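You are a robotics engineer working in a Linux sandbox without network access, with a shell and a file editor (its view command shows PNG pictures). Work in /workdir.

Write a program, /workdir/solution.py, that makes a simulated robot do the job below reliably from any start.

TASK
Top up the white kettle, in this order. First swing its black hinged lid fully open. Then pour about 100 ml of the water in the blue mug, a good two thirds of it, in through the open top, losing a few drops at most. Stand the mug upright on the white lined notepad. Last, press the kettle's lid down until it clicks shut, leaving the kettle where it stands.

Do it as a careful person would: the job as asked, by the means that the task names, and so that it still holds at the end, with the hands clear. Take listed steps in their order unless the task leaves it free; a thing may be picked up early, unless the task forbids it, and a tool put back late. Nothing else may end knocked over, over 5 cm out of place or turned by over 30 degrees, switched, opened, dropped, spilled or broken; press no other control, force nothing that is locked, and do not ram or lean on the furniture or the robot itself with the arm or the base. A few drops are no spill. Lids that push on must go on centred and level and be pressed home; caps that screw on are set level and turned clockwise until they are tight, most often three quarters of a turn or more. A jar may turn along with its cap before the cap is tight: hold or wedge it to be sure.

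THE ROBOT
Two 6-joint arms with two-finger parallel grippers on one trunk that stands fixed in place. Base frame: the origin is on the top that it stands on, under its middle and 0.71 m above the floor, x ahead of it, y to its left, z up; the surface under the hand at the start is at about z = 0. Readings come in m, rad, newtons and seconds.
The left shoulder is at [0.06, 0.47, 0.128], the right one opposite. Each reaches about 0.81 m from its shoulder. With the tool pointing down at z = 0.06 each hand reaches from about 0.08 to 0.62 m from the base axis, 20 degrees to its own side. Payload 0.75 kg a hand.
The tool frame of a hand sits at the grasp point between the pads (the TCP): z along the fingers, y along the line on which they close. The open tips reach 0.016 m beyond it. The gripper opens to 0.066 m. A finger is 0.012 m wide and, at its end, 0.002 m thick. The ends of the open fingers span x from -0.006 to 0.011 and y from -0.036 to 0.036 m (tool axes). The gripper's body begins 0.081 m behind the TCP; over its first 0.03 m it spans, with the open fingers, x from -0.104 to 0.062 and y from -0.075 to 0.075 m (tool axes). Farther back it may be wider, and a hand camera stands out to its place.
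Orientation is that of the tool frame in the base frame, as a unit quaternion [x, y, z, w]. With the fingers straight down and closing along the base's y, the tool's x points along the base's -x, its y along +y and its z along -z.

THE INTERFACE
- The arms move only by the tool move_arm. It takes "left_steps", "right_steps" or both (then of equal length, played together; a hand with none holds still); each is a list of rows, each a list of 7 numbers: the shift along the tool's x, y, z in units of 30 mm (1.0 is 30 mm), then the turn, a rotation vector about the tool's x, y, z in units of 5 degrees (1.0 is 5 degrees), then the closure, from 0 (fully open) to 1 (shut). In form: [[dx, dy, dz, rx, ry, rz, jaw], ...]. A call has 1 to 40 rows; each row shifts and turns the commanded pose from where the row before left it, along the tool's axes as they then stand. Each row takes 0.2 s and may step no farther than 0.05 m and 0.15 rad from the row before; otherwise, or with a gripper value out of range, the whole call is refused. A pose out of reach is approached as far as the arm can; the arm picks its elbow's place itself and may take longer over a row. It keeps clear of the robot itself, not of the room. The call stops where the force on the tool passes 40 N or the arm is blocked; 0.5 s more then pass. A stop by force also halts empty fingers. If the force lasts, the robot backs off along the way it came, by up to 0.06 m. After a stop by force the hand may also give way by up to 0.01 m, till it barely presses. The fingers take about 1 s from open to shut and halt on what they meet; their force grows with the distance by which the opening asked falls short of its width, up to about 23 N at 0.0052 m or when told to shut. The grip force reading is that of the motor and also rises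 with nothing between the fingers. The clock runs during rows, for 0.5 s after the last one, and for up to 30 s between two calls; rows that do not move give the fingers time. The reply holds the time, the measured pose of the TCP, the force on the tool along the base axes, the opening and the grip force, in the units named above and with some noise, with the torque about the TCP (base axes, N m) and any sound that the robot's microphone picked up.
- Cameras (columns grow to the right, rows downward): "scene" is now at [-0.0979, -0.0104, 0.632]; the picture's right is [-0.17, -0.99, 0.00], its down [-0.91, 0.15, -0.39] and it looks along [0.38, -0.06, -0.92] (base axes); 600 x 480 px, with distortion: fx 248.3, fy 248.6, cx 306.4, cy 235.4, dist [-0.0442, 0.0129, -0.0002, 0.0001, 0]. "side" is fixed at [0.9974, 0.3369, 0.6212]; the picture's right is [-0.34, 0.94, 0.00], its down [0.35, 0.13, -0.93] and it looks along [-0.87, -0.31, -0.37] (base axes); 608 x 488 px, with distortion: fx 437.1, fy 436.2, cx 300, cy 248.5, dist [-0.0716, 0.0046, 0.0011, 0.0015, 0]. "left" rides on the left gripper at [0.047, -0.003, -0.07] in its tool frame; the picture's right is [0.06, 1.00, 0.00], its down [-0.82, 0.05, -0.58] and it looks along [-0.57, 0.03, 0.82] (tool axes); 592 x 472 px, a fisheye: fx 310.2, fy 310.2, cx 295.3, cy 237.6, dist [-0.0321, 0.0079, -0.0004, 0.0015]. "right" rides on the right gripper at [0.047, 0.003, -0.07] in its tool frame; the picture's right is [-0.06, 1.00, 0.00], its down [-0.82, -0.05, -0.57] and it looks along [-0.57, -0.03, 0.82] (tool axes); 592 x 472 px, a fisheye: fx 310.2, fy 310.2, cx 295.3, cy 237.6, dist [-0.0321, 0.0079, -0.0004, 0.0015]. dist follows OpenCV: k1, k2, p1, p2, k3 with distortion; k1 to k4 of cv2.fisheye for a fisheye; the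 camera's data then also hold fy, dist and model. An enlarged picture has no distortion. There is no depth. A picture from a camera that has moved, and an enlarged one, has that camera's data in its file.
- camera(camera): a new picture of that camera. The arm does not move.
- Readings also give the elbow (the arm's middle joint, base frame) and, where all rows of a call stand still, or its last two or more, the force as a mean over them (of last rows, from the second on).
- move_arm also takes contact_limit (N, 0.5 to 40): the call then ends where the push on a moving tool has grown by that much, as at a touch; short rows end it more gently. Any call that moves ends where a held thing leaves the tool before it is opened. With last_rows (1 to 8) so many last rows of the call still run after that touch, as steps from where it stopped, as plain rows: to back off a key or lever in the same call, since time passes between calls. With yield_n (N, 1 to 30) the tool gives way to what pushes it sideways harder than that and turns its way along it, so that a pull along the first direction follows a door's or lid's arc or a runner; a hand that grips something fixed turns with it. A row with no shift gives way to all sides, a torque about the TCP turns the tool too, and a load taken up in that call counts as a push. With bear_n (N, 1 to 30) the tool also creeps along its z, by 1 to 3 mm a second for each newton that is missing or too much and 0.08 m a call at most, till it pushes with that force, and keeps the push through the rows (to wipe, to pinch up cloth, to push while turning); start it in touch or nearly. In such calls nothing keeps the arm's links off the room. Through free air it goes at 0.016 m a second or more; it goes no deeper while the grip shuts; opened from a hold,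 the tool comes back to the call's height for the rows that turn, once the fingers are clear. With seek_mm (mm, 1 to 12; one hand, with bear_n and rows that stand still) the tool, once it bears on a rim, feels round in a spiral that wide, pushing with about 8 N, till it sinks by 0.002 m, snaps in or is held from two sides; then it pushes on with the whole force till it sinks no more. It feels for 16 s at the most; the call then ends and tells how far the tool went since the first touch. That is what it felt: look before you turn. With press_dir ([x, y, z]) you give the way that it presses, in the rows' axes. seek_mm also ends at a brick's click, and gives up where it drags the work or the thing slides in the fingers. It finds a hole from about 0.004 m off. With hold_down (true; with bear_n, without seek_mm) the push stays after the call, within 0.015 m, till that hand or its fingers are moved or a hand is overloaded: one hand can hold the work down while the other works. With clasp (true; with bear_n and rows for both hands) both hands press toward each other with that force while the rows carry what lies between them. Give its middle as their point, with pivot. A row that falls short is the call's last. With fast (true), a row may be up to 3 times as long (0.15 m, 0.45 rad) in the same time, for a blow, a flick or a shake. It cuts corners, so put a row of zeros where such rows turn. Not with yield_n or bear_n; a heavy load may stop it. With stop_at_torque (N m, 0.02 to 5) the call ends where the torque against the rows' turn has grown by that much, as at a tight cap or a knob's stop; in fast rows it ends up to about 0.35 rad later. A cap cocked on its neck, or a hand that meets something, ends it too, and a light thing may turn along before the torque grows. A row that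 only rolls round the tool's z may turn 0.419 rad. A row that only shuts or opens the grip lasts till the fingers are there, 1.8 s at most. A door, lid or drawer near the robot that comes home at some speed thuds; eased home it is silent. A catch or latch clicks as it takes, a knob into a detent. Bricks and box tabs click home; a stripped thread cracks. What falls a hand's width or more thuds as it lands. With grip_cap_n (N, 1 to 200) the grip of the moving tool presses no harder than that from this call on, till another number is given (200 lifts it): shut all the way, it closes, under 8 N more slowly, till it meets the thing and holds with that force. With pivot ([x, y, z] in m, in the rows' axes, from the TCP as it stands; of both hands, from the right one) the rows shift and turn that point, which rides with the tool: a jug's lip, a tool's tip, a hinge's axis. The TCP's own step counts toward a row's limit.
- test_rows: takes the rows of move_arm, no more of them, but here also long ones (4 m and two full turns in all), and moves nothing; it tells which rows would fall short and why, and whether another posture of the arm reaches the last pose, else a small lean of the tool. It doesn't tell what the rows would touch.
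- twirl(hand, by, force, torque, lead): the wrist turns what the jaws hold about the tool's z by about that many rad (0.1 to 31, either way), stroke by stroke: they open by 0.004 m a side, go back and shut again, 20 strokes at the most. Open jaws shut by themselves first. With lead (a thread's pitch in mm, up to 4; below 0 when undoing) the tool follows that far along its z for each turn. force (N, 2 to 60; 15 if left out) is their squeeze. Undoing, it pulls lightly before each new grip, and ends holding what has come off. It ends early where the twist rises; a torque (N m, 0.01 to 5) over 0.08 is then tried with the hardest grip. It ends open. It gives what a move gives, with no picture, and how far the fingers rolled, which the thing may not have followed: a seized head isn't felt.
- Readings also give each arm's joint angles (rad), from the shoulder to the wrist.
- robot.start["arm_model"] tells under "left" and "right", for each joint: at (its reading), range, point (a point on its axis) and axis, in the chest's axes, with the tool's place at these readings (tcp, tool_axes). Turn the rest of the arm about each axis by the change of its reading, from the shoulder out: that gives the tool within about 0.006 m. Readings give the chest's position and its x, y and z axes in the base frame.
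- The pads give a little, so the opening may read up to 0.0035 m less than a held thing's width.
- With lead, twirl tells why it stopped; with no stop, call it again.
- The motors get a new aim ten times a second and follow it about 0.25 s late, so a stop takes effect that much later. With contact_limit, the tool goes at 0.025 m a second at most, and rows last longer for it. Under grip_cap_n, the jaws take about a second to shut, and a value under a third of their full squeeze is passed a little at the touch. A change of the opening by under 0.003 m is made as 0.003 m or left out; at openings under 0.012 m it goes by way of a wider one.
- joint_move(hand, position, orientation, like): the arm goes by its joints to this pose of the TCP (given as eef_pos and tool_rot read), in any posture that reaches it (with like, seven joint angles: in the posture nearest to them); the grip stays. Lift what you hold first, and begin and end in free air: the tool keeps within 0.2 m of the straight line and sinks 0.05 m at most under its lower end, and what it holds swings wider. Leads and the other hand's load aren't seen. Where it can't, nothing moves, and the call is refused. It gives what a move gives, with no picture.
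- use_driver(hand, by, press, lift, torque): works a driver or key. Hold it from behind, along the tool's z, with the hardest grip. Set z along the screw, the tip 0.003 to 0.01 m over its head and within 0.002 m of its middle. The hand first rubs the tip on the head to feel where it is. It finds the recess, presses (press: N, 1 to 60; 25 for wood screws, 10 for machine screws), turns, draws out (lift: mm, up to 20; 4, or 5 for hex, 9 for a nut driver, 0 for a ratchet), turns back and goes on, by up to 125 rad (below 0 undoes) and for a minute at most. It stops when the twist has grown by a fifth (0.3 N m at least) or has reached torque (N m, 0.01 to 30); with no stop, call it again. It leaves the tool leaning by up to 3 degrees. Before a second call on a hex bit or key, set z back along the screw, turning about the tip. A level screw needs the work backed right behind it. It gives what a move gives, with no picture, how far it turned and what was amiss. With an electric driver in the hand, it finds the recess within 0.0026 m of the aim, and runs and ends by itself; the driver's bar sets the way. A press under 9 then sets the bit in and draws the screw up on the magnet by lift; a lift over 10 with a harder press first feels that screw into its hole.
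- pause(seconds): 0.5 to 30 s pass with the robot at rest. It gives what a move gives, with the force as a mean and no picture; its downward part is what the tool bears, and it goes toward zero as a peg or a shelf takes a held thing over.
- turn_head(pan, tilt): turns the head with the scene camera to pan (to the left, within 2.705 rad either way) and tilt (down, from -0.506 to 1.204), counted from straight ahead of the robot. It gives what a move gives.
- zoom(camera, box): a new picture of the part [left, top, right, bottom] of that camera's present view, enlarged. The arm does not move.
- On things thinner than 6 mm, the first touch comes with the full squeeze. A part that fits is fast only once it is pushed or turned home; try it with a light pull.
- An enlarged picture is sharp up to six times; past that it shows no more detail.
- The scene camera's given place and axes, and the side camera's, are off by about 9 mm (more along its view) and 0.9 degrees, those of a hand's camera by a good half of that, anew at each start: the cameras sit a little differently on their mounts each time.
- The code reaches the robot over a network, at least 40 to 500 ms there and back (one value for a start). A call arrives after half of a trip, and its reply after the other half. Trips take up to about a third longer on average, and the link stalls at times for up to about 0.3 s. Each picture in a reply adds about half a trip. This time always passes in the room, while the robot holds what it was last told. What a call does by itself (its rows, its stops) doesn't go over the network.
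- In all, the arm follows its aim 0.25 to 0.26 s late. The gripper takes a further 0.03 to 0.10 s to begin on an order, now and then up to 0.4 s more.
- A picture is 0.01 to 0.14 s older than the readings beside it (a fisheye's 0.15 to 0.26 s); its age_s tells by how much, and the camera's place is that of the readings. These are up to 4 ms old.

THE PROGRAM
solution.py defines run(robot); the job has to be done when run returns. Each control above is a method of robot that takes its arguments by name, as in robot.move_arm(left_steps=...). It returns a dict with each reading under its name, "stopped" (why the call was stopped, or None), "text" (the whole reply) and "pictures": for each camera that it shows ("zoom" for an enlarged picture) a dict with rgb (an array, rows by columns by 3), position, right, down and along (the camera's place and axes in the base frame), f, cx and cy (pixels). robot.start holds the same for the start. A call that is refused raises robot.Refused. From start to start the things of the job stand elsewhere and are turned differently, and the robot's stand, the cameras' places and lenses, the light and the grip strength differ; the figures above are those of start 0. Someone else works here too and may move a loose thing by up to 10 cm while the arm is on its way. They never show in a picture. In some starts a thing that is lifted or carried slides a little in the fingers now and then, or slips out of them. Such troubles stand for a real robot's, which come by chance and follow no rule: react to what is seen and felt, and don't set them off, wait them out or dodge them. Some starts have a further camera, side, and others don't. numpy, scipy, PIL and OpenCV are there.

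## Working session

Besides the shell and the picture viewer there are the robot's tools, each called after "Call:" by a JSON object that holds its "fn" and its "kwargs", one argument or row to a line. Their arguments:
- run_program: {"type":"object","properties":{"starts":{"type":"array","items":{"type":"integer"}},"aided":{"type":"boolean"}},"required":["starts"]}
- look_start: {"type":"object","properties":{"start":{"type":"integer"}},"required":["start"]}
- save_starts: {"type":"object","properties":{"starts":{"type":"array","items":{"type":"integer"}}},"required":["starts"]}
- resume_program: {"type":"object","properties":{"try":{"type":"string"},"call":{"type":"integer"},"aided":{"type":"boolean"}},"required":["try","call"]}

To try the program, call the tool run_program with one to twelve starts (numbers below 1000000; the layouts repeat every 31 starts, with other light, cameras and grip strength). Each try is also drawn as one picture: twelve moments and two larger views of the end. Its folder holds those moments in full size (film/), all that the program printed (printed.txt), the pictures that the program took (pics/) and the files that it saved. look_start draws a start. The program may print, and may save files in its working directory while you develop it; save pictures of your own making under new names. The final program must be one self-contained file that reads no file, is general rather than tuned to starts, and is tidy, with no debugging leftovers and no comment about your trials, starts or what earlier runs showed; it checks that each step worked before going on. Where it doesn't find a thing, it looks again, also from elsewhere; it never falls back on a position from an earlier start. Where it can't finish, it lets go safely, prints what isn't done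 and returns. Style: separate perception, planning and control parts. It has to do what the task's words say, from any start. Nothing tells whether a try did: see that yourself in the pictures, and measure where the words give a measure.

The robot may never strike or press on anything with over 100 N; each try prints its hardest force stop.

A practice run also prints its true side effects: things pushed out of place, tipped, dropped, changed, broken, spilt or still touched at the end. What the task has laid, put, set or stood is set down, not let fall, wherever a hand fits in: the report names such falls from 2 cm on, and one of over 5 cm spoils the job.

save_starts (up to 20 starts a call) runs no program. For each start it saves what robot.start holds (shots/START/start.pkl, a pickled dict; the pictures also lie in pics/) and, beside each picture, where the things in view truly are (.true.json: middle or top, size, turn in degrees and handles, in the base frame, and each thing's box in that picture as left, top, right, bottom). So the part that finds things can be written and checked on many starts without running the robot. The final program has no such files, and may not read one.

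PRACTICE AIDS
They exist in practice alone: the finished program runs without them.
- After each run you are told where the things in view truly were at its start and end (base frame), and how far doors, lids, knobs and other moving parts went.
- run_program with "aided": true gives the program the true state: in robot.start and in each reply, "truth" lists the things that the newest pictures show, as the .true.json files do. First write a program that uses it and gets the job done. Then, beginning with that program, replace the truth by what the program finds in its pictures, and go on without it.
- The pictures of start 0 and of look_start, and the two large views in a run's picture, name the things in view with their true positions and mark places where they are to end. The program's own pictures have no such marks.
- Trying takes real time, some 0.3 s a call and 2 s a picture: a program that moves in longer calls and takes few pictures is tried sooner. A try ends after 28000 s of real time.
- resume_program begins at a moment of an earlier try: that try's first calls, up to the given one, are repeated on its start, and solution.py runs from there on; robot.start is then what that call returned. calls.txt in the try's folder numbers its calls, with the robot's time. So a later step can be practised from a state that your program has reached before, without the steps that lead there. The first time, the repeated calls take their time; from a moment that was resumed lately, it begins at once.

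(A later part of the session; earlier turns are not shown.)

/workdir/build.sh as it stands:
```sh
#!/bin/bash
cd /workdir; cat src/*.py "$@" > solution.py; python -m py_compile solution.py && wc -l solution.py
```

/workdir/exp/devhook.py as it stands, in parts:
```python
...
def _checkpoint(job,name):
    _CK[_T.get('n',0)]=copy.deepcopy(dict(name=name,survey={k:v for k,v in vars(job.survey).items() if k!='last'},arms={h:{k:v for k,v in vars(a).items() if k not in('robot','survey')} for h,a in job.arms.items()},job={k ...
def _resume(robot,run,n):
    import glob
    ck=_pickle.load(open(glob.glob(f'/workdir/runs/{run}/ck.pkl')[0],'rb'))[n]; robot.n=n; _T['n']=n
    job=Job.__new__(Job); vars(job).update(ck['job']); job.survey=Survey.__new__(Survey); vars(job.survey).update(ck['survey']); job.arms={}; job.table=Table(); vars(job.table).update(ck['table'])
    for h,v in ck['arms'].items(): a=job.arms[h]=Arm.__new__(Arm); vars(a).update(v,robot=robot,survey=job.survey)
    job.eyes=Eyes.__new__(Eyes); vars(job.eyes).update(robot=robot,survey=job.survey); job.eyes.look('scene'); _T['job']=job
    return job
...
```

Call:
{"fn": "run_program", "kwargs": {
  "starts": [124,125,126,128,129,130,31415,123456,500021,777777]
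}}

```text
start 124: the program ran to its end; ended at 176 s after 96 calls; force stops 0; side effects: none; picture: runs/031_start124/film.png
truly, at the start (base frame, m): kettle lid middle [0.209, 0.013, 0.199], turned to -0.0 degrees (shut 0.0, open 82.0); mug middle [0.137, -0.245, 0.048], turned -81.0 degrees; kettle middle [0.206, 0.041, 0.098], turned 97.0 degrees; scribble pad middle [0.319, -0.271, 0.005], turned 72.0 degrees; wooden pen tray middle [0.285, -0.5, 0.012], turned 0.0 degrees; frosted gel pen middle [0.3, 0.431, 0.004], turned -97.0 degrees; grey twin-tip pen middle [0.337, 0.506, 0.004], turned -100.0 degrees; black sign pen middle [0.357, 0.489, 0.005], turned -99.0 degrees; broad pen nib middle [0.276, 0.516, 0.004], turned to 0.0 degrees (shut 0.0, open 2.0); long double marker cap middle [0.302, 0.533, 0.006], turned 81.0 degrees; peach gel pen middle [0.346, 0.515, 0.005], turned -99.0 degrees; thick black marker middle [0.332, 0.553, 0.008], turned -97.0 degrees; white gel pen middle [0.286, 0.406, 0.004], turned -90.0 degrees; grey twin marker middle [0.324, 0.376, 0.011], turned -88.0 degrees; black double marker middle [0.367, 0.522, 0.005], turned -99.0 degrees; white gel pen cap middle [0.34, 0.406, 0.004], turned -90.0 degrees
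truly, at the end (base frame, m): kettle lid middle [0.209, 0.013, 0.199], turned to -0.0 degrees (shut 0.0, open 82.0); mug middle [0.314, -0.278, 0.058], turned -119.0 degrees; kettle middle [0.206, 0.041, 0.098], turned 97.0 degrees; scribble pad middle [0.319, -0.271, 0.005], turned 73.0 degrees; wooden pen tray middle [0.285, -0.5, 0.012], turned 0.0 degrees; frosted gel pen middle [0.3, 0.431, 0.004], turned -97.0 degrees; grey twin-tip pen middle [0.337, 0.506, 0.004], turned -100.0 degrees; black sign pen middle [0.357, 0.489, 0.005], turned -99.0 degrees; broad pen nib middle [0.276, 0.516, 0.004], turned to 0.0 degrees (shut 0.0, open 2.0); long double marker cap middle [0.302, 0.533, 0.006], turned 81.0 degrees; peach gel pen middle [0.346, 0.515, 0.005], turned -99.0 degrees; white gel pen middle [0.286, 0.406, 0.004], turned -90.0 degrees; grey twin marker middle [0.324, 0.376, 0.011], turned -88.0 degrees; thick black marker middle [0.332, 0.553, 0.008], turned -97.0 degrees; white gel pen cap middle [0.34, 0.406, 0.004], turned -90.0 degrees; short grey twin marker cap middle [0.26, 0.374, 0.011], turned 92.0 degrees
truly, parts that move: kettle lid turns from 0 (shut) to 82 (open) degrees: -0 at the start, -0 to 82 on the way, -0 at the end; broad pen nib turns from 0 (shut) to 2 (open) degrees: 0 at the start, 0 to 0 on the way, 0 at the end; kettle switch turns from 0 (shut) to 14 (open) degrees: -0 at the start, -0 to -0 on the way, 0 at the end; right table drawer slides from 0 (shut) to 280 (open) mm: 0 at the start, 0 to 0 on the way, 0 at the end
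poured about 97 of 138 ml
Done.

start 125: the program ran to its end; ended at 340 s after 183 calls; force stops 0; side effects: none; picture: runs/031_start125/film.png
truly, at the start (base frame, m): kettle lid middle [0.318, 0.019, 0.199], turned to -0.0 degrees (shut 0.0, open 82.0); mug middle [0.065, -0.261, 0.048], turned 174.0 degrees; kettle middle [0.309, -0.008, 0.098], turned -108.0 degrees; scribble pad middle [0.256, -0.26, 0.005], turned 163.0 degrees; wooden pen tray middle [0.285, -0.5, 0.012], turned 0.0 degrees; frosted gel pen middle [0.3, 0.431, 0.004], turned -97.0 degrees; grey twin-tip pen middle [0.337, 0.506, 0.004], turned -100.0 degrees; black sign pen middle [0.357, 0.489, 0.005], turned -99.0 degrees; broad pen nib middle [0.276, 0.516, 0.004], turned to 0.0 degrees (shut 0.0, open 2.0); long double marker cap middle [0.302, 0.533, 0.006], turned 81.0 degrees; peach gel pen middle [0.346, 0.515, 0.005], turned -99.0 degrees; thick black marker middle [0.332, 0.553, 0.008], turned -97.0 degrees; white gel pen middle [0.286, 0.406, 0.004], turned -90.0 degrees; grey twin marker middle [0.324, 0.376, 0.011], turned -88.0 degrees; black double marker middle [0.367, 0.522, 0.005], turned -99.0 degrees; white gel pen cap middle [0.34, 0.406, 0.004], turned -90.0 degrees
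truly, at the end (base frame, m): kettle lid middle [0.318, 0.018, 0.199], turned to -0.0 degrees (shut 0.0, open 82.0); mug middle [0.24, -0.253, 0.058], turned 163.0 degrees; kettle middle [0.309, -0.008, 0.098], turned -108.0 degrees; scribble pad middle [0.256, -0.26, 0.005], turned 163.0 degrees; wooden pen tray middle [0.285, -0.5, 0.012], turned 0.0 degrees; frosted gel pen middle [0.3, 0.431, 0.004], turned -97.0 degrees; black sign pen middle [0.357, 0.489, 0.005], turned -99.0 degrees; grey twin-tip pen middle [0.337, 0.506, 0.004], turned -100.0 degrees; broad pen nib middle [0.276, 0.516, 0.004], turned to 0.0 degrees (shut 0.0, open 2.0); grey twin marker middle [0.324, 0.376, 0.011], turned -88.0 degrees; white gel pen middle [0.286, 0.406, 0.004], turned -90.0 degrees; long double marker cap middle [0.302, 0.533, 0.006], turned 81.0 degrees; peach gel pen middle [0.346, 0.515, 0.005], turned -99.0 degrees; white gel pen cap middle [0.34, 0.406, 0.004], turned -90.0 degrees; short grey twin marker cap middle [0.26, 0.374, 0.011], turned 92.0 degrees; black charcoal pencil middle [0.308, 0.391, 0.004], turned -88.0 degrees
truly, parts that move: kettle lid turns from 0 (shut) to 82 (open) degrees: -0 at the start, -0 to 82 on the way, -0 at the end; broad pen nib turns from 0 (shut) to 2 (open) degrees: 0 at the start, 0 to 0 on the way, 0 at the end; kettle switch turns from 0 (shut) to 14 (open) degrees: -0 at the start, -0 to -0 on the way, 0 at the end; right table drawer slides from 0 (shut) to 280 (open) mm: 0 at the start, 0 to 0 on the way, 0 at the end
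poured about 103 of 137 ml
stand_mug: the mug is not to be made out in the fingers
stand_mug: the mug does not stand on the pad
Done.

start 126: the program ran to its end; ended at 320 s after 152 calls; force stops 0; side effects: none; picture: runs/031_start126/film.png
truly, at the start (base frame, m): kettle lid middle [0.32, 0.064, 0.199], turned to -0.0 degrees (shut 0.0, open 82.0); mug middle [0.179, -0.322, 0.048], turned -74.0 degrees; kettle middle [0.299, 0.046, 0.098], turned -138.0 degrees; scribble pad middle [0.362, -0.264, 0.005], turned -61.0 degrees; wooden pen tray middle [0.285, -0.5, 0.012], turned 0.0 degrees; frosted gel pen middle [0.3, 0.431, 0.004], turned -97.0 degrees; black sign pen middle [0.357, 0.489, 0.005], turned -99.0 degrees; grey twin-tip pen middle [0.337, 0.506, 0.004], turned -100.0 degrees; broad pen nib middle [0.276, 0.516, 0.004], turned to 0.0 degrees (shut 0.0, open 2.0); long double marker cap middle [0.302, 0.533, 0.006], turned 81.0 degrees; peach gel pen middle [0.346, 0.515, 0.005], turned -99.0 degrees; grey twin marker middle [0.324, 0.376, 0.011], turned -88.0 degrees; white gel pen middle [0.286, 0.406, 0.004], turned -90.0 degrees; white gel pen cap middle [0.34, 0.406, 0.004], turned -90.0 degrees; thick black marker middle [0.332, 0.553, 0.008], turned -97.0 degrees; black double marker middle [0.367, 0.522, 0.005], turned -99.0 degrees
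truly, at the end (base frame, m): kettle lid middle [0.32, 0.064, 0.199], turned to -0.0 degrees (shut 0.0, open 82.0); mug middle [0.356, -0.277, 0.058], turned -120.0 degrees; kettle middle [0.299, 0.046, 0.098], turned -138.0 degrees; scribble pad middle [0.362, -0.264, 0.005], turned -61.0 degrees; wooden pen tray middle [0.285, -0.5, 0.012], turned 0.0 degrees; broad pen nib middle [0.276, 0.516, 0.004], turned to 0.0 degrees (shut 0.0, open 2.0); frosted gel pen middle [0.3, 0.431, 0.004], turned -97.0 degrees; long double marker cap middle [0.302, 0.533, 0.006], turned 81.0 degrees; grey twin-tip pen middle [0.337, 0.506, 0.004], turned -100.0 degrees; black sign pen middle [0.357, 0.489, 0.005], turned -99.0 degrees; peach gel pen middle [0.346, 0.515, 0.005], turned -99.0 degrees; thick black marker middle [0.332, 0.553, 0.008], turned -97.0 degrees; white gel pen middle [0.286, 0.406, 0.004], turned -90.0 degrees; black double marker middle [0.367, 0.522, 0.005], turned -99.0 degrees; grey twin marker middle [0.324, 0.376, 0.011], turned -88.0 degrees; short grey twin marker cap middle [0.26, 0.374, 0.011], turned 92.0 degrees
truly, parts that move: kettle lid turns from 0 (shut) to 82 (open) degrees: -0 at the start, -0 to 81.9 on the way, -0 at the end; broad pen nib turns from 0 (shut) to 2 (open) degrees: 0 at the start, 0 to 0 on the way, 0 at the end; kettle switch turns from 0 (shut) to 14 (open) degrees: -0 at the start, -0 to -0 on the way, 0 at the end; right table drawer slides from 0 (shut) to 280 (open) mm: 0 at the start, 0 to 0 on the way, 0 at the end
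poured about 103 of 136 ml
stand_mug: the left arm has no free route
Done.

start 128: the program ran to its end; ended at 180 s after 93 calls; force stops 0; side effects: none; picture: runs/031_start128/film.png
truly, at the start (base frame, m): kettle lid middle [0.231, 0.014, 0.199], turned to -0.0 degrees (shut 0.0, open 82.0); mug middle [0.018, -0.126, 0.048], turned 91.0 degrees; kettle middle [0.254, -0.002, 0.098], turned -36.0 degrees; scribble pad middle [0.225, -0.301, 0.005], turned 5.0 degrees; grey twin marker middle [0.324, 0.426, 0.011], turned -88.0 degrees; wooden pen tray middle [0.285, -0.45, 0.012], turned 0.0 degrees; short grey twin marker cap middle [0.26, 0.424, 0.011], turned 92.0 degrees; blue gel pen middle [0.29, 0.414, 0.009], turned -89.0 degrees; frosted gel pen middle [0.3, 0.481, 0.004], turned -97.0 degrees; long grey twin marker cap middle [0.363, 0.427, 0.012], turned -88.0 degrees; white gel pen middle [0.286, 0.456, 0.004], turned -90.0 degrees; black charcoal pencil middle [0.308, 0.441, 0.004], turned -88.0 degrees; red twin marker middle [0.323, 0.432, 0.005], turned -88.0 degrees; white gel pen cap middle [0.34, 0.456, 0.004], turned -90.0 degrees; blue gel pen cap middle [0.35, 0.416, 0.009], turned -89.0 degrees; red gel pen middle [0.293, 0.42, 0.004], turned -88.0 degrees
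truly, at the end (base frame, m): kettle lid middle [0.232, 0.013, 0.199], turned to -0.0 degrees (shut 0.0, open 82.0); mug middle [0.216, -0.286, 0.058], turned 140.0 degrees; kettle middle [0.254, -0.005, 0.098], turned -37.0 degrees; scribble pad middle [0.225, -0.301, 0.005], turned 5.0 degrees; grey twin marker middle [0.324, 0.426, 0.011], turned -88.0 degrees; short grey twin marker cap middle [0.26, 0.424, 0.011], turned 92.0 degrees; blue gel pen middle [0.29, 0.414, 0.009], turned -89.0 degrees; frosted gel pen middle [0.3, 0.481, 0.004], turned -97.0 degrees; wooden pen tray middle [0.285, -0.45, 0.012], turned 0.0 degrees; long grey twin marker cap middle [0.363, 0.427, 0.012], turned -88.0 degrees; white gel pen middle [0.286, 0.456, 0.004], turned -90.0 degrees; black charcoal pencil middle [0.308, 0.441, 0.004], turned -88.0 degrees; red twin marker middle [0.323, 0.432, 0.005], turned -88.0 degrees; white gel pen cap middle [0.34, 0.456, 0.004], turned -90.0 degrees; blue gel pen cap middle [0.35, 0.416, 0.009], turned -89.0 degrees; red gel pen middle [0.293, 0.42, 0.004], turned -88.0 degrees
truly, parts that move: kettle lid turns from 0 (shut) to 82 (open) degrees: -0 at the start, -0 to 82 on the way, -0 at the end; kettle switch turns from 0 (shut) to 14 (open) degrees: -0 at the start, -0 to -0 on the way, 0 at the end; right table drawer slides from 0 (shut) to 280 (open) mm: 0 at the start, 0 to 0 on the way, 0 at the end
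poured about 102 of 137 ml
Done.

start 129: the program ran to its end; ended at 211 s after 98 calls; force stops 0; side effects: none; picture: runs/031_start129/film.png
truly, at the start (base frame, m): kettle lid middle [0.343, 0.036, 0.199], turned to -0.0 degrees (shut 0.0, open 82.0); mug middle [0.005, -0.117, 0.048], turned 160.0 degrees; kettle middle [0.315, 0.042, 0.098], turned 170.0 degrees; scribble pad middle [0.217, -0.314, 0.005], turned -14.0 degrees; long double marker cap middle [0.302, 0.483, 0.006], turned 81.0 degrees; thick black marker middle [0.332, 0.503, 0.008], turned -97.0 degrees; broad pen nib middle [0.276, 0.466, 0.004], turned to 0.0 degrees (shut 0.0, open 2.0); grey twin-tip pen middle [0.337, 0.456, 0.004], turned -100.0 degrees; peach gel pen middle [0.346, 0.465, 0.005], turned -99.0 degrees; black sign pen middle [0.357, 0.439, 0.005], turned -99.0 degrees; black double marker middle [0.367, 0.472, 0.005], turned -99.0 degrees; black brush pen middle [0.373, 0.484, 0.005], turned -98.0 degrees; olive gel pen middle [0.333, 0.529, 0.004], turned -94.0 degrees; wooden pen tray middle [0.285, -0.55, 0.012], turned 0.0 degrees; frosted gel pen middle [0.3, 0.381, 0.004], turned -97.0 degrees; grey rollerball pen middle [0.334, 0.565, 0.005], turned -92.0 degrees
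truly, at the end (base frame, m): kettle lid middle [0.341, 0.037, 0.199], turned to -0.0 degrees (shut 0.0, open 82.0); mug middle [0.216, -0.297, 0.058], turned 81.0 degrees; kettle middle [0.314, 0.043, 0.098], turned 169.0 degrees; scribble pad middle [0.217, -0.314, 0.005], turned -14.0 degrees; thick black marker middle [0.332, 0.503, 0.008], turned -97.0 degrees; long double marker cap middle [0.302, 0.483, 0.006], turned 81.0 degrees; grey twin-tip pen middle [0.337, 0.456, 0.004], turned -100.0 degrees; peach gel pen middle [0.346, 0.465, 0.005], turned -99.0 degrees; black double marker middle [0.367, 0.472, 0.005], turned -99.0 degrees; black sign pen middle [0.357, 0.439, 0.005], turned -99.0 degrees; olive gel pen middle [0.333, 0.529, 0.004], turned -94.0 degrees; black brush pen middle [0.373, 0.484, 0.005], turned -98.0 degrees; wooden pen tray middle [0.285, -0.55, 0.012], turned 0.0 degrees; grey rollerball pen middle [0.334, 0.565, 0.005], turned -92.0 degrees; aqua click pen middle [0.399, 0.506, 0.005], turned -104.0 degrees; frosted gel pen middle [0.3, 0.381, 0.004], turned -97.0 degrees
truly, parts that move: kettle lid turns from 0 (shut) to 82 (open) degrees: -0 at the start, -0 to 82 on the way, -0 at the end; broad pen nib turns from 0 (shut) to 2 (open) degrees: 0 at the start, 0 to 0 on the way, 0 at the end; kettle switch turns from 0 (shut) to 14 (open) degrees: -0 at the start, -0 to -0 on the way, 0 at the end; right table drawer slides from 0 (shut) to 280 (open) mm: 0 at the start, 0 to 0 on the way, 0 at the end
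poured about 104 of 137 ml
Done.

start 130: the program ran to its end; ended at 181 s after 97 calls; force stops 0; side effects: none; picture: runs/031_start130/film.png
truly, at the start (base frame, m): kettle lid middle [0.422, -0.02, 0.199], turned to -0.0 degrees (shut 0.0, open 82.0); mug middle [0.086, -0.187, 0.048], turned -89.0 degrees; kettle middle [0.444, -0.003, 0.098], turned 39.0 degrees; scribble pad middle [0.351, -0.276, 0.005], turned 116.0 degrees; thick black marker middle [0.332, 0.503, 0.008], turned -97.0 degrees; long double marker cap middle [0.302, 0.483, 0.006], turned 81.0 degrees; broad pen nib middle [0.276, 0.466, 0.004], turned to 0.0 degrees (shut 0.0, open 2.0); grey twin-tip pen middle [0.337, 0.456, 0.004], turned -100.0 degrees; peach gel pen middle [0.346, 0.465, 0.005], turned -99.0 degrees; black sign pen middle [0.357, 0.439, 0.005], turned -99.0 degrees; black double marker middle [0.367, 0.472, 0.005], turned -99.0 degrees; black brush pen middle [0.373, 0.484, 0.005], turned -98.0 degrees; olive gel pen middle [0.333, 0.529, 0.004], turned -94.0 degrees; wooden pen tray middle [0.285, -0.55, 0.012], turned 0.0 degrees; frosted gel pen middle [0.3, 0.381, 0.004], turned -97.0 degrees; grey rollerball pen middle [0.334, 0.565, 0.005], turned -92.0 degrees
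truly, at the end (base frame, m): kettle lid middle [0.421, -0.02, 0.199], turned to -0.0 degrees (shut 0.0, open 82.0); mug middle [0.358, -0.263, 0.058], turned 99.0 degrees; kettle middle [0.444, -0.003, 0.098], turned 38.0 degrees; scribble pad middle [0.351, -0.276, 0.005], turned 116.0 degrees; long double marker cap middle [0.302, 0.483, 0.006], turned 81.0 degrees; thick black marker middle [0.332, 0.503, 0.008], turned -97.0 degrees; broad pen nib middle [0.276, 0.466, 0.004], turned to 0.0 degrees (shut 0.0, open 2.0); grey twin-tip pen middle [0.337, 0.456, 0.004], turned -100.0 degrees; peach gel pen middle [0.346, 0.465, 0.005], turned -99.0 degrees; black sign pen middle [0.357, 0.439, 0.005], turned -99.0 degrees; black double marker middle [0.367, 0.472, 0.005], turned -99.0 degrees; black brush pen middle [0.373, 0.484, 0.005], turned -98.0 degrees; olive gel pen middle [0.333, 0.529, 0.004], turned -94.0 degrees; frosted gel pen middle [0.3, 0.381, 0.004], turned -97.0 degrees; wooden pen tray middle [0.285, -0.55, 0.012], turned 0.0 degrees; aqua click pen middle [0.399, 0.506, 0.005], turned -104.0 degrees
truly, parts that move: kettle lid turns from 0 (shut) to 82 (open) degrees: -0 at the start, -0 to 81.9 on the way, -0 at the end; broad pen nib turns from 0 (shut) to 2 (open) degrees: 0 at the start, 0 to 0 on the way, 0 at the end; kettle switch turns from 0 (shut) to 14 (open) degrees: -0 at the start, -0 to -0 on the way, 0 at the end; right table drawer slides from 0 (shut) to 280 (open) mm: 0 at the start, 0 to 0 on the way, 0 at the end
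poured about 101 of 138 ml
Done.

start 31415: the program ran to its end; ended at 182 s after 94 calls; force stops 0; side effects: none; picture: runs/031_start31415/film.png
truly, at the start (base frame, m): kettle lid middle [0.223, -0.018, 0.199], turned to -0.0 degrees (shut 0.0, open 82.0); mug middle [0.115, -0.199, 0.048], turned -51.0 degrees; kettle middle [0.251, -0.013, 0.098], turned 11.0 degrees; scribble pad middle [0.496, -0.368, 0.005], turned 2.0 degrees; thick black marker middle [0.332, 0.503, 0.008], turned -97.0 degrees; long double marker cap middle [0.302, 0.483, 0.006], turned 81.0 degrees; broad pen nib middle [0.276, 0.466, 0.004], turned to 0.0 degrees (shut 0.0, open 2.0); grey twin-tip pen middle [0.337, 0.456, 0.004], turned -100.0 degrees; peach gel pen middle [0.346, 0.465, 0.005], turned -99.0 degrees; black sign pen middle [0.357, 0.439, 0.005], turned -99.0 degrees; black double marker middle [0.367, 0.472, 0.005], turned -99.0 degrees; black brush pen middle [0.373, 0.484, 0.005], turned -98.0 degrees; olive gel pen middle [0.333, 0.529, 0.004], turned -94.0 degrees; wooden pen tray middle [0.285, -0.55, 0.012], turned 0.0 degrees; frosted gel pen middle [0.3, 0.381, 0.004], turned -97.0 degrees; grey rollerball pen middle [0.334, 0.565, 0.005], turned -92.0 degrees
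truly, at the end (base frame, m): kettle lid middle [0.224, -0.017, 0.199], turned to -0.0 degrees (shut 0.0, open 82.0); mug middle [0.485, -0.362, 0.058], turned 160.0 degrees; kettle middle [0.251, -0.012, 0.098], turned 11.0 degrees; scribble pad middle [0.496, -0.368, 0.005], turned 2.0 degrees; thick black marker middle [0.332, 0.503, 0.008], turned -97.0 degrees; long double marker cap middle [0.302, 0.483, 0.006], turned 81.0 degrees; broad pen nib middle [0.276, 0.466, 0.004], turned to 0.0 degrees (shut 0.0, open 2.0); grey twin-tip pen middle [0.337, 0.456, 0.004], turned -100.0 degrees; peach gel pen middle [0.346, 0.465, 0.005], turned -99.0 degrees; black sign pen middle [0.357, 0.439, 0.005], turned -99.0 degrees; black double marker middle [0.367, 0.472, 0.005], turned -99.0 degrees; black brush pen middle [0.373, 0.484, 0.005], turned -98.0 degrees; olive gel pen middle [0.333, 0.529, 0.004], turned -94.0 degrees; wooden pen tray middle [0.285, -0.55, 0.012], turned 0.0 degrees; frosted gel pen middle [0.3, 0.381, 0.004], turned -97.0 degrees; grey rollerball pen middle [0.334, 0.565, 0.005], turned -92.0 degrees
truly, parts that move: kettle lid turns from 0 (shut) to 82 (open) degrees: -0 at the start, -0 to 82 on the way, -0 at the end; broad pen nib turns from 0 (shut) to 2 (open) degrees: 0 at the start, 0 to 0 on the way, 0 at the end; kettle switch turns from 0 (shut) to 14 (open) degrees: -0 at the start, -0 to -0 on the way, 0 at the end; right table drawer slides from 0 (shut) to 280 (open) mm: 0 at the start, 0 to 0 on the way, 0 at the end
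poured about 101 of 138 ml
Done.

start 123456: the program ran to its end; ended at 324 s after 149 calls; force stops 0; side effects: none; picture: runs/031_start123456/film.png
truly, at the start (base frame, m): kettle lid middle [0.392, 0.072, 0.199], turned to -0.0 degrees (shut 0.0, open 82.0); mug middle [0.032, -0.156, 0.048], turned 92.0 degrees; kettle middle [0.365, 0.065, 0.098], turned -164.0 degrees; scribble pad middle [0.243, -0.255, 0.005], turned -72.0 degrees; grey twin marker middle [0.324, 0.426, 0.011], turned -88.0 degrees; wooden pen tray middle [0.285, -0.45, 0.012], turned 0.0 degrees; short grey twin marker cap middle [0.26, 0.424, 0.011], turned 92.0 degrees; frosted gel pen middle [0.3, 0.481, 0.004], turned -97.0 degrees; blue gel pen middle [0.29, 0.414, 0.009], turned -89.0 degrees; white gel pen middle [0.286, 0.456, 0.004], turned -90.0 degrees; long grey twin marker cap middle [0.363, 0.427, 0.012], turned -88.0 degrees; black charcoal pencil middle [0.308, 0.441, 0.004], turned -88.0 degrees; red twin marker middle [0.323, 0.432, 0.005], turned -88.0 degrees; white gel pen cap middle [0.34, 0.456, 0.004], turned -90.0 degrees; blue gel pen cap middle [0.35, 0.416, 0.009], turned -89.0 degrees; red gel pen middle [0.293, 0.42, 0.004], turned -88.0 degrees
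truly, at the end (base frame, m): kettle lid middle [0.39, 0.072, 0.199], turned to -0.0 degrees (shut 0.0, open 82.0); mug middle [0.244, -0.273, 0.058], turned -101.0 degrees; kettle middle [0.363, 0.065, 0.098], turned -165.0 degrees; scribble pad middle [0.243, -0.255, 0.005], turned -72.0 degrees; grey twin marker middle [0.324, 0.426, 0.011], turned -88.0 degrees; short grey twin marker cap middle [0.26, 0.424, 0.011], turned 92.0 degrees; blue gel pen middle [0.29, 0.414, 0.009], turned -89.0 degrees; frosted gel pen middle [0.3, 0.481, 0.004], turned -97.0 degrees; white gel pen middle [0.286, 0.456, 0.004], turned -90.0 degrees; black charcoal pencil middle [0.308, 0.441, 0.004], turned -88.0 degrees; long grey twin marker cap middle [0.363, 0.427, 0.012], turned -88.0 degrees; red twin marker middle [0.323, 0.432, 0.005], turned -88.0 degrees; wooden pen tray middle [0.285, -0.45, 0.012], turned 0.0 degrees; white gel pen cap middle [0.34, 0.456, 0.004], turned -90.0 degrees; blue gel pen cap middle [0.35, 0.416, 0.009], turned -89.0 degrees; red gel pen middle [0.293, 0.42, 0.004], turned -88.0 degrees
truly, parts that move: kettle lid turns from 0 (shut) to 82 (open) degrees: -0 at the start, -0 to 82 on the way, -0 at the end; kettle switch turns from 0 (shut) to 14 (open) degrees: -0 at the start, -0 to -0 on the way, 0 at the end; right table drawer slides from 0 (shut) to 280 (open) mm: 0 at the start, 0 to 0 on the way, 0 at the end
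poured about 104 of 137 ml
Done.

start 500021: the program ran to its end; ended at 177 s after 98 calls; force stops 0; side effects: none; picture: runs/031_start500021/film.png
truly, at the start (base frame, m): kettle lid middle [0.219, -0.012, 0.199], turned to -0.0 degrees (shut 0.0, open 82.0); mug middle [0.068, -0.214, 0.048], turned -46.0 degrees; kettle middle [0.238, 0.008, 0.098], turned 47.0 degrees; scribble pad middle [0.269, -0.346, 0.005], turned -7.0 degrees; thick black marker middle [0.332, 0.503, 0.008], turned -97.0 degrees; long double marker cap middle [0.302, 0.483, 0.006], turned 81.0 degrees; broad pen nib middle [0.276, 0.466, 0.004], turned to 0.0 degrees (shut 0.0, open 2.0); grey twin-tip pen middle [0.337, 0.456, 0.004], turned -100.0 degrees; peach gel pen middle [0.346, 0.465, 0.005], turned -99.0 degrees; black sign pen middle [0.357, 0.439, 0.005], turned -99.0 degrees; black double marker middle [0.367, 0.472, 0.005], turned -99.0 degrees; olive gel pen middle [0.333, 0.529, 0.004], turned -94.0 degrees; black brush pen middle [0.373, 0.484, 0.005], turned -98.0 degrees; frosted gel pen middle [0.3, 0.381, 0.004], turned -97.0 degrees; grey rollerball pen middle [0.334, 0.565, 0.005], turned -92.0 degrees; aqua click pen middle [0.399, 0.506, 0.005], turned -104.0 degrees
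truly, at the end (base frame, m): kettle lid middle [0.219, -0.011, 0.199], turned to -0.0 degrees (shut 0.0, open 82.0); mug middle [0.258, -0.35, 0.058], turned -160.0 degrees; kettle middle [0.239, 0.009, 0.098], turned 48.0 degrees; scribble pad middle [0.269, -0.346, 0.005], turned -7.0 degrees; long double marker cap middle [0.302, 0.483, 0.006], turned 81.0 degrees; thick black marker middle [0.332, 0.503, 0.008], turned -97.0 degrees; broad pen nib middle [0.276, 0.466, 0.004], turned to 0.0 degrees (shut 0.0, open 2.0); grey twin-tip pen middle [0.337, 0.456, 0.004], turned -100.0 degrees; peach gel pen middle [0.346, 0.465, 0.005], turned -99.0 degrees; black sign pen middle [0.357, 0.439, 0.005], turned -99.0 degrees; black double marker middle [0.367, 0.472, 0.005], turned -99.0 degrees; black brush pen middle [0.373, 0.484, 0.005], turned -98.0 degrees; olive gel pen middle [0.333, 0.529, 0.004], turned -94.0 degrees; wooden pen tray middle [0.285, -0.55, 0.012], turned 0.0 degrees; frosted gel pen middle [0.3, 0.381, 0.004], turned -97.0 degrees; grey rollerball pen middle [0.334, 0.565, 0.005], turned -92.0 degrees
truly, parts that move: kettle lid turns from 0 (shut) to 82 (open) degrees: -0 at the start, -0 to 81.8 on the way, -0 at the end; broad pen nib turns from 0 (shut) to 2 (open) degrees: 0 at the start, 0 to 0 on the way, 0 at the end; kettle switch turns from 0 (shut) to 14 (open) degrees: -0 at the start, -0 to -0 on the way, 0 at the end; right table drawer slides from 0 (shut) to 280 (open) mm: 0 at the start, 0 to 0 on the way, 0 at the end
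poured about 99 of 137 ml
Done.

start 777777: the program ran to its end; ended at 215 s after 98 calls; force stops 0; side effects: none; picture: runs/031_start777777/film.png
truly, at the start (base frame, m): kettle lid middle [0.294, -0.059, 0.199], turned to -0.0 degrees (shut 0.0, open 82.0); mug middle [0.101, -0.148, 0.048], turned -124.0 degrees; kettle middle [0.294, -0.031, 0.098], turned 89.0 degrees; scribble pad middle [0.367, -0.27, 0.005], turned 169.0 degrees; thick black marker middle [0.332, 0.503, 0.008], turned -97.0 degrees; long double marker cap middle [0.302, 0.483, 0.006], turned 81.0 degrees; broad pen nib middle [0.276, 0.466, 0.004], turned to 0.0 degrees (shut 0.0, open 2.0); grey twin-tip pen middle [0.337, 0.456, 0.004], turned -100.0 degrees; peach gel pen middle [0.346, 0.465, 0.005], turned -99.0 degrees; black sign pen middle [0.357, 0.439, 0.005], turned -99.0 degrees; black double marker middle [0.367, 0.472, 0.005], turned -99.0 degrees; black brush pen middle [0.373, 0.484, 0.005], turned -98.0 degrees; olive gel pen middle [0.333, 0.529, 0.004], turned -94.0 degrees; wooden pen tray middle [0.285, -0.55, 0.012], turned 0.0 degrees; frosted gel pen middle [0.3, 0.381, 0.004], turned -97.0 degrees; grey rollerball pen middle [0.334, 0.565, 0.005], turned -92.0 degrees
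truly, at the end (base frame, m): kettle lid middle [0.293, -0.059, 0.199], turned to -0.0 degrees (shut 0.0, open 82.0); mug middle [0.38, -0.276, 0.058], turned -40.0 degrees; kettle middle [0.294, -0.031, 0.098], turned 90.0 degrees; scribble pad middle [0.367, -0.27, 0.005], turned 169.0 degrees; long double marker cap middle [0.302, 0.483, 0.006], turned 81.0 degrees; thick black marker middle [0.332, 0.503, 0.008], turned -97.0 degrees; broad pen nib middle [0.276, 0.466, 0.004], turned to 0.0 degrees (shut 0.0, open 2.0); grey twin-tip pen middle [0.337, 0.456, 0.004], turned -100.0 degrees; peach gel pen middle [0.346, 0.465, 0.005], turned -99.0 degrees; black sign pen middle [0.357, 0.439, 0.005], turned -99.0 degrees; black double marker middle [0.367, 0.472, 0.005], turned -99.0 degrees; olive gel pen middle [0.333, 0.529, 0.004], turned -94.0 degrees; black brush pen middle [0.373, 0.484, 0.005], turned -98.0 degrees; wooden pen tray middle [0.285, -0.55, 0.012], turned 0.0 degrees; frosted gel pen middle [0.3, 0.381, 0.004], turned -97.0 degrees; grey rollerball pen middle [0.334, 0.565, 0.005], turned -92.0 degrees
truly, parts that move: kettle lid turns from 0 (shut) to 82 (open) degrees: -0 at the start, -0 to 82 on the way, -0 at the end; broad pen nib turns from 0 (shut) to 2 (open) degrees: 0 at the start, 0 to 0 on the way, 0 at the end; kettle switch turns from 0 (shut) to 14 (open) degrees: -0 at the start, -0 to -0 on the way, 0 at the end; right table drawer slides from 0 (shut) to 280 (open) mm: 0 at the start, 0 to 0 on the way, 0 at the end
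poured about 104 of 139 ml
Done.
```

```bash
cd /workdir && ls runs/031_start125/pics/*.png | xargs -n1 basename | sed 's/.png//' | tr '\n' ' ' | cut -c500-; ls runs/031_start125/film | tr '\n' ' '; python - <<'E'
import glob,cv2,numpy as np
fs=[f for f in sorted(glob.glob('runs/031_start125/pics/*.png')) if 100<=int(f.split('/')[-1][:3])<=185 and 'scene' not in f][:24]
ims=[cv2.putText(cv2.resize(cv2.imread(f),(300,240),interpolation=cv2.INTER_AREA),f.split('/')[-1][:-4],(5,16),0,0.5,(0,255,255),1) for f in fs]
while len(ims)%6: ims.append(ims[0]*0)
cv2.imwrite('view/t.png',np.vstack([np.hstack(ims[i:i+6]) for i in range(0,len(ims),6)]))
E
```

```text
_right 145_zoom 157_right 158_right 159_zoom 160_zoom 161_zoom 162_scene 163_zoom 164_scene 166_right 168_right 170_right 175_right 177_right 179_right 180_zoom 189_right 190_right 192_right 195_right 197_right 206_right 207_zoom 209_zoom 210_zoom 211_zoom 212_scene 213_zoom 214_zoom 
00_0s.png 01_18s.png 02_33s.png 03_56s.png 04_81s.png 05_105s.png 06_125s.png 07_174s.png 08_206s.png 09_254s.png 10_294s.png 11_340s.png 
```

View /workdir/view/t.png

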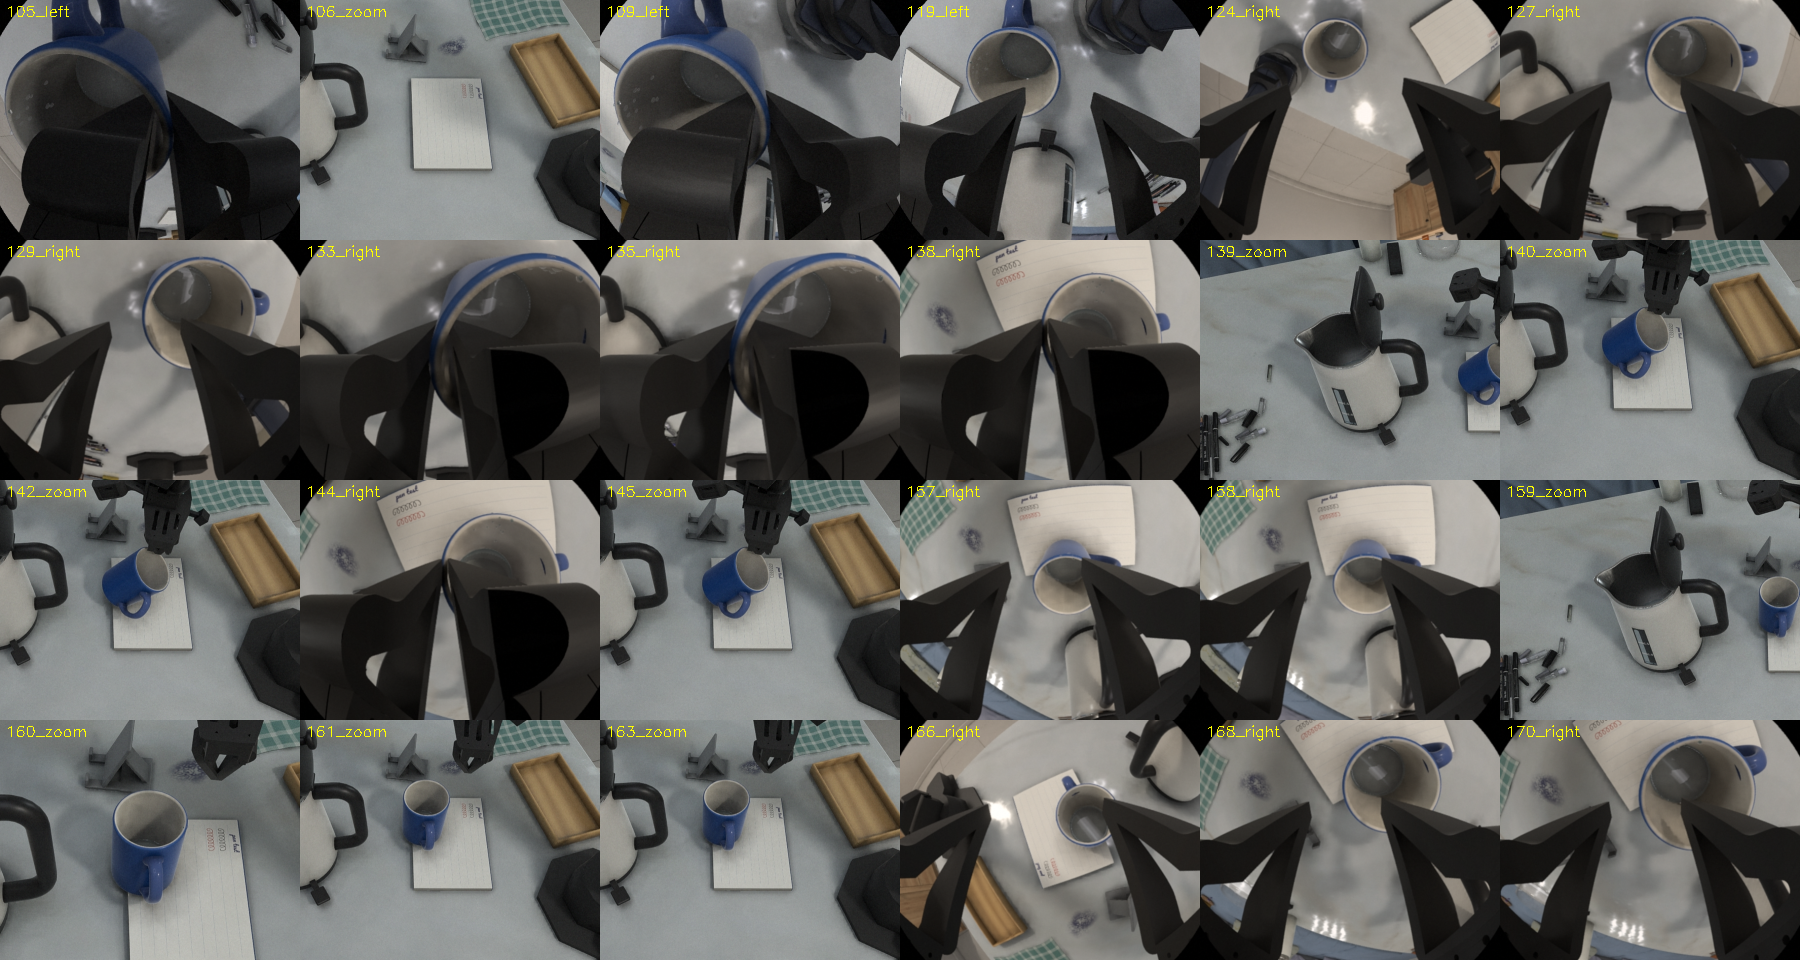

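```bash
cd /workdir && sed -i "s/if k not in('survey','eyes','arms','table')/if k not in('survey','eyes','arms','table','mishaps')/; s/job=Job.__new__(Job); /job=Job.__new__(Job); job.mishaps=(Hitch,robot.Refused); /" exp/devhook.py && ./build.sh exp/devhook.py
```

```text
2032 solution.py
```

Call:
{"fn": "run_program", "kwargs": {
  "starts": [125,126],
  "aided": true
}}

```text
start 125: the program ran to its end; ended at 291 s after 144 calls; force stops 0; side effects: none; picture: runs/032_start125/film.png
truly, at the start (base frame, m): kettle lid middle [0.318, 0.019, 0.199], turned to -0.0 degrees (shut 0.0, open 82.0); mug middle [0.065, -0.261, 0.048], turned 174.0 degrees; kettle middle [0.309, -0.008, 0.098], turned -108.0 degrees; scribble pad middle [0.256, -0.26, 0.005], turned 163.0 degrees; wooden pen tray middle [0.285, -0.5, 0.012], turned 0.0 degrees; frosted gel pen middle [0.3, 0.431, 0.004], turned -97.0 degrees; grey twin-tip pen middle [0.337, 0.506, 0.004], turned -100.0 degrees; black sign pen middle [0.357, 0.489, 0.005], turned -99.0 degrees; broad pen nib middle [0.276, 0.516, 0.004], turned to 0.0 degrees (shut 0.0, open 2.0); long double marker cap middle [0.302, 0.533, 0.006], turned 81.0 degrees; peach gel pen middle [0.346, 0.515, 0.005], turned -99.0 degrees; thick black marker middle [0.332, 0.553, 0.008], turned -97.0 degrees; white gel pen middle [0.286, 0.406, 0.004], turned -90.0 degrees; grey twin marker middle [0.324, 0.376, 0.011], turned -88.0 degrees; black double marker middle [0.367, 0.522, 0.005], turned -99.0 degrees; white gel pen cap middle [0.34, 0.406, 0.004], turned -90.0 degrees
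truly, at the end (base frame, m): kettle lid middle [0.319, 0.018, 0.199], turned to -0.0 degrees (shut 0.0, open 82.0); mug middle [0.239, -0.25, 0.058], turned 161.0 degrees; kettle middle [0.31, -0.008, 0.098], turned -108.0 degrees; scribble pad middle [0.256, -0.26, 0.005], turned 163.0 degrees; wooden pen tray middle [0.285, -0.5, 0.012], turned 0.0 degrees; frosted gel pen middle [0.3, 0.431, 0.004], turned -97.0 degrees; black sign pen middle [0.357, 0.489, 0.005], turned -99.0 degrees; grey twin-tip pen middle [0.337, 0.506, 0.004], turned -100.0 degrees; broad pen nib middle [0.276, 0.516, 0.004], turned to 0.0 degrees (shut 0.0, open 2.0); grey twin marker middle [0.324, 0.376, 0.011], turned -88.0 degrees; white gel pen middle [0.286, 0.406, 0.004], turned -90.0 degrees; long double marker cap middle [0.302, 0.533, 0.006], turned 81.0 degrees; peach gel pen middle [0.346, 0.515, 0.005], turned -99.0 degrees; white gel pen cap middle [0.34, 0.406, 0.004], turned -90.0 degrees; short grey twin marker cap middle [0.26, 0.374, 0.011], turned 92.0 degrees; black charcoal pencil middle [0.308, 0.391, 0.004], turned -88.0 degrees
truly, parts that move: kettle lid turns from 0 (shut) to 82 (open) degrees: -0 at the start, -0 to 82 on the way, -0 at the end; broad pen nib turns from 0 (shut) to 2 (open) degrees: 0 at the start, 0 to 0 on the way, 0 at the end; kettle switch turns from 0 (shut) to 14 (open) degrees: -0 at the start, -0 to -0 on the way, 0 at the end; right table drawer slides from 0 (shut) to 280 (open) mm: 0 at the start, 0 to 0 on the way, 0 at the end
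poured about 105 of 137 ml
Done.
clock 288.2 cpu 43.493301751

start 126: the program ran to its end; ended at 299 s after 144 calls; force stops 0; side effects: none; picture: runs/032_start126/film.png
truly, at the start (base frame, m): kettle lid middle [0.32, 0.064, 0.199], turned to -0.0 degrees (shut 0.0, open 82.0); mug middle [0.179, -0.322, 0.048], turned -74.0 degrees; kettle middle [0.299, 0.046, 0.098], turned -138.0 degrees; scribble pad middle [0.362, -0.264, 0.005], turned -61.0 degrees; wooden pen tray middle [0.285, -0.5, 0.012], turned 0.0 degrees; frosted gel pen middle [0.3, 0.431, 0.004], turned -97.0 degrees; black sign pen middle [0.357, 0.489, 0.005], turned -99.0 degrees; grey twin-tip pen middle [0.337, 0.506, 0.004], turned -100.0 degrees; broad pen nib middle [0.276, 0.516, 0.004], turned to 0.0 degrees (shut 0.0, open 2.0); long double marker cap middle [0.302, 0.533, 0.006], turned 81.0 degrees; peach gel pen middle [0.346, 0.515, 0.005], turned -99.0 degrees; grey twin marker middle [0.324, 0.376, 0.011], turned -88.0 degrees; white gel pen middle [0.286, 0.406, 0.004], turned -90.0 degrees; white gel pen cap middle [0.34, 0.406, 0.004], turned -90.0 degrees; thick black marker middle [0.332, 0.553, 0.008], turned -97.0 degrees; black double marker middle [0.367, 0.522, 0.005], turned -99.0 degrees
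truly, at the end (base frame, m): kettle lid middle [0.32, 0.064, 0.199], turned to -0.0 degrees (shut 0.0, open 82.0); mug middle [0.361, -0.281, 0.058], turned -100.0 degrees; kettle middle [0.299, 0.046, 0.098], turned -138.0 degrees; scribble pad middle [0.362, -0.264, 0.005], turned -61.0 degrees; wooden pen tray middle [0.285, -0.5, 0.012], turned 0.0 degrees; broad pen nib middle [0.276, 0.516, 0.004], turned to 0.0 degrees (shut 0.0, open 2.0); frosted gel pen middle [0.3, 0.431, 0.004], turned -97.0 degrees; long double marker cap middle [0.302, 0.533, 0.006], turned 81.0 degrees; grey twin-tip pen middle [0.337, 0.506, 0.004], turned -100.0 degrees; black sign pen middle [0.357, 0.489, 0.005], turned -99.0 degrees; peach gel pen middle [0.346, 0.515, 0.005], turned -99.0 degrees; thick black marker middle [0.332, 0.553, 0.008], turned -97.0 degrees; white gel pen middle [0.286, 0.406, 0.004], turned -90.0 degrees; black double marker middle [0.367, 0.522, 0.005], turned -99.0 degrees; grey twin marker middle [0.324, 0.376, 0.011], turned -88.0 degrees; short grey twin marker cap middle [0.26, 0.374, 0.011], turned 92.0 degrees
truly, parts that move: kettle lid turns from 0 (shut) to 82 (open) degrees: -0 at the start, -0 to 82 on the way, -0 at the end; broad pen nib turns from 0 (shut) to 2 (open) degrees: 0 at the start, 0 to 0 on the way, 0 at the end; kettle switch turns from 0 (shut) to 14 (open) degrees: -0 at the start, -0 to -0 on the way, 0 at the end; right table drawer slides from 0 (shut) to 280 (open) mm: 0 at the start, 0 to 0 on the way, 0 at the end
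poured about 102 of 135 ml
Done.
clock 295.4 cpu 42.660399286
```

```bash
cd /workdir && sed -n 76,100p runs/031_start126/calls.txt | tr '\n' ';'; echo; grep -n "^==" runs/032_start126/log.txt | cut -c1-60 | tr '\n' ';'; python - <<'E'
import glob,cv2,numpy as np
fs=[f for f in sorted(glob.glob('runs/031_start126/pics/*.png')) if 92<=int(f.split('/')[-1][:3])<=125][:10]
ims=[cv2.putText(cv2.resize(cv2.imread(f),(360,288),interpolation=cv2.INTER_AREA),f.split('/')[-1][:-4],(5,16),0,0.5,(0,255,255),1) for f in fs]
while len(ims)%5: ims.append(ims[0]*0)
cv2.imwrite('view/t.png',np.vstack([np.hstack(ims[i:i+5]) for i in range(0,len(ims),5)]))
E
```

```text
76 168.8 s move_arm;77 172.6 s move_arm;78 175.3 s move_arm;79 175.5 s camera;80 179.7 s move_arm;81 181.3 s move_arm;82 182.8 s move_arm;83 184.6 s move_arm;84 193.0 s move_arm;85 193.2 s camera;86 193.9 s zoom;87 198.7 s zoom;88 199.3 s zoom;89 199.7 s camera;90 200.1 s zoom;91 210.0 s move_arm;92 215.0 s move_arm;93 215.2 s camera;94 217.2 s move_arm;95 219.0 s move_arm;96 220.3 s move_arm;97 221.6 s move_arm;98 222.8 s move_arm;99 224.3 s move_arm;100 226.1 s move_arm;
1:== take_stock @0   cpu 1;8:== open_lid @10   cpu 15;9:== free_hands @10   cpu 15;21:== swing_lid @21 right {'turn': 180, 'shut_lean': -40, 'o;27:== pour_water @26   cpu 17;28:== open_lid @26   cpu 17;29:== pass_mug @26 right  cpu 18;30:== take_mug @26 right  cpu 18;41:== set_down @38 right  cpu 21;42:== carry_mug @38 right  cpu 21;60:== take_mug @55 left  cpu 24;71:== gauge @66 left  cpu 28;74:== tip @67 left lip 116 askew 15 way 280 -0.01 0.02 to 79;75:== carry_mug @67 left  cpu 29;90:== gauge @82 left  cpu 31;91:== carry_mug @82 left  cpu 31;96:== stand_mug @84   cpu 31;98:== pass_mug @85 left  cpu 32;99:== set_down @85 left  cpu 32;100:== carry_mug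 @85 left  cpu 32;113:== take_mug @97 right  cpu 34;124:== set_down @108 right  cpu 37;125:== carry_mug @108 right  cpu 37;141:== shut_lid @123   cpu 39;142:== free_hands @123   cpu 39;150:== swing_lid @130 right {'turn': 180, 'shut_lean': -40, ;160:== take_stock @138   cpu 41;166:== stand_mug @143   cpu 43;168:== shut_lid @144   cpu 43;
```

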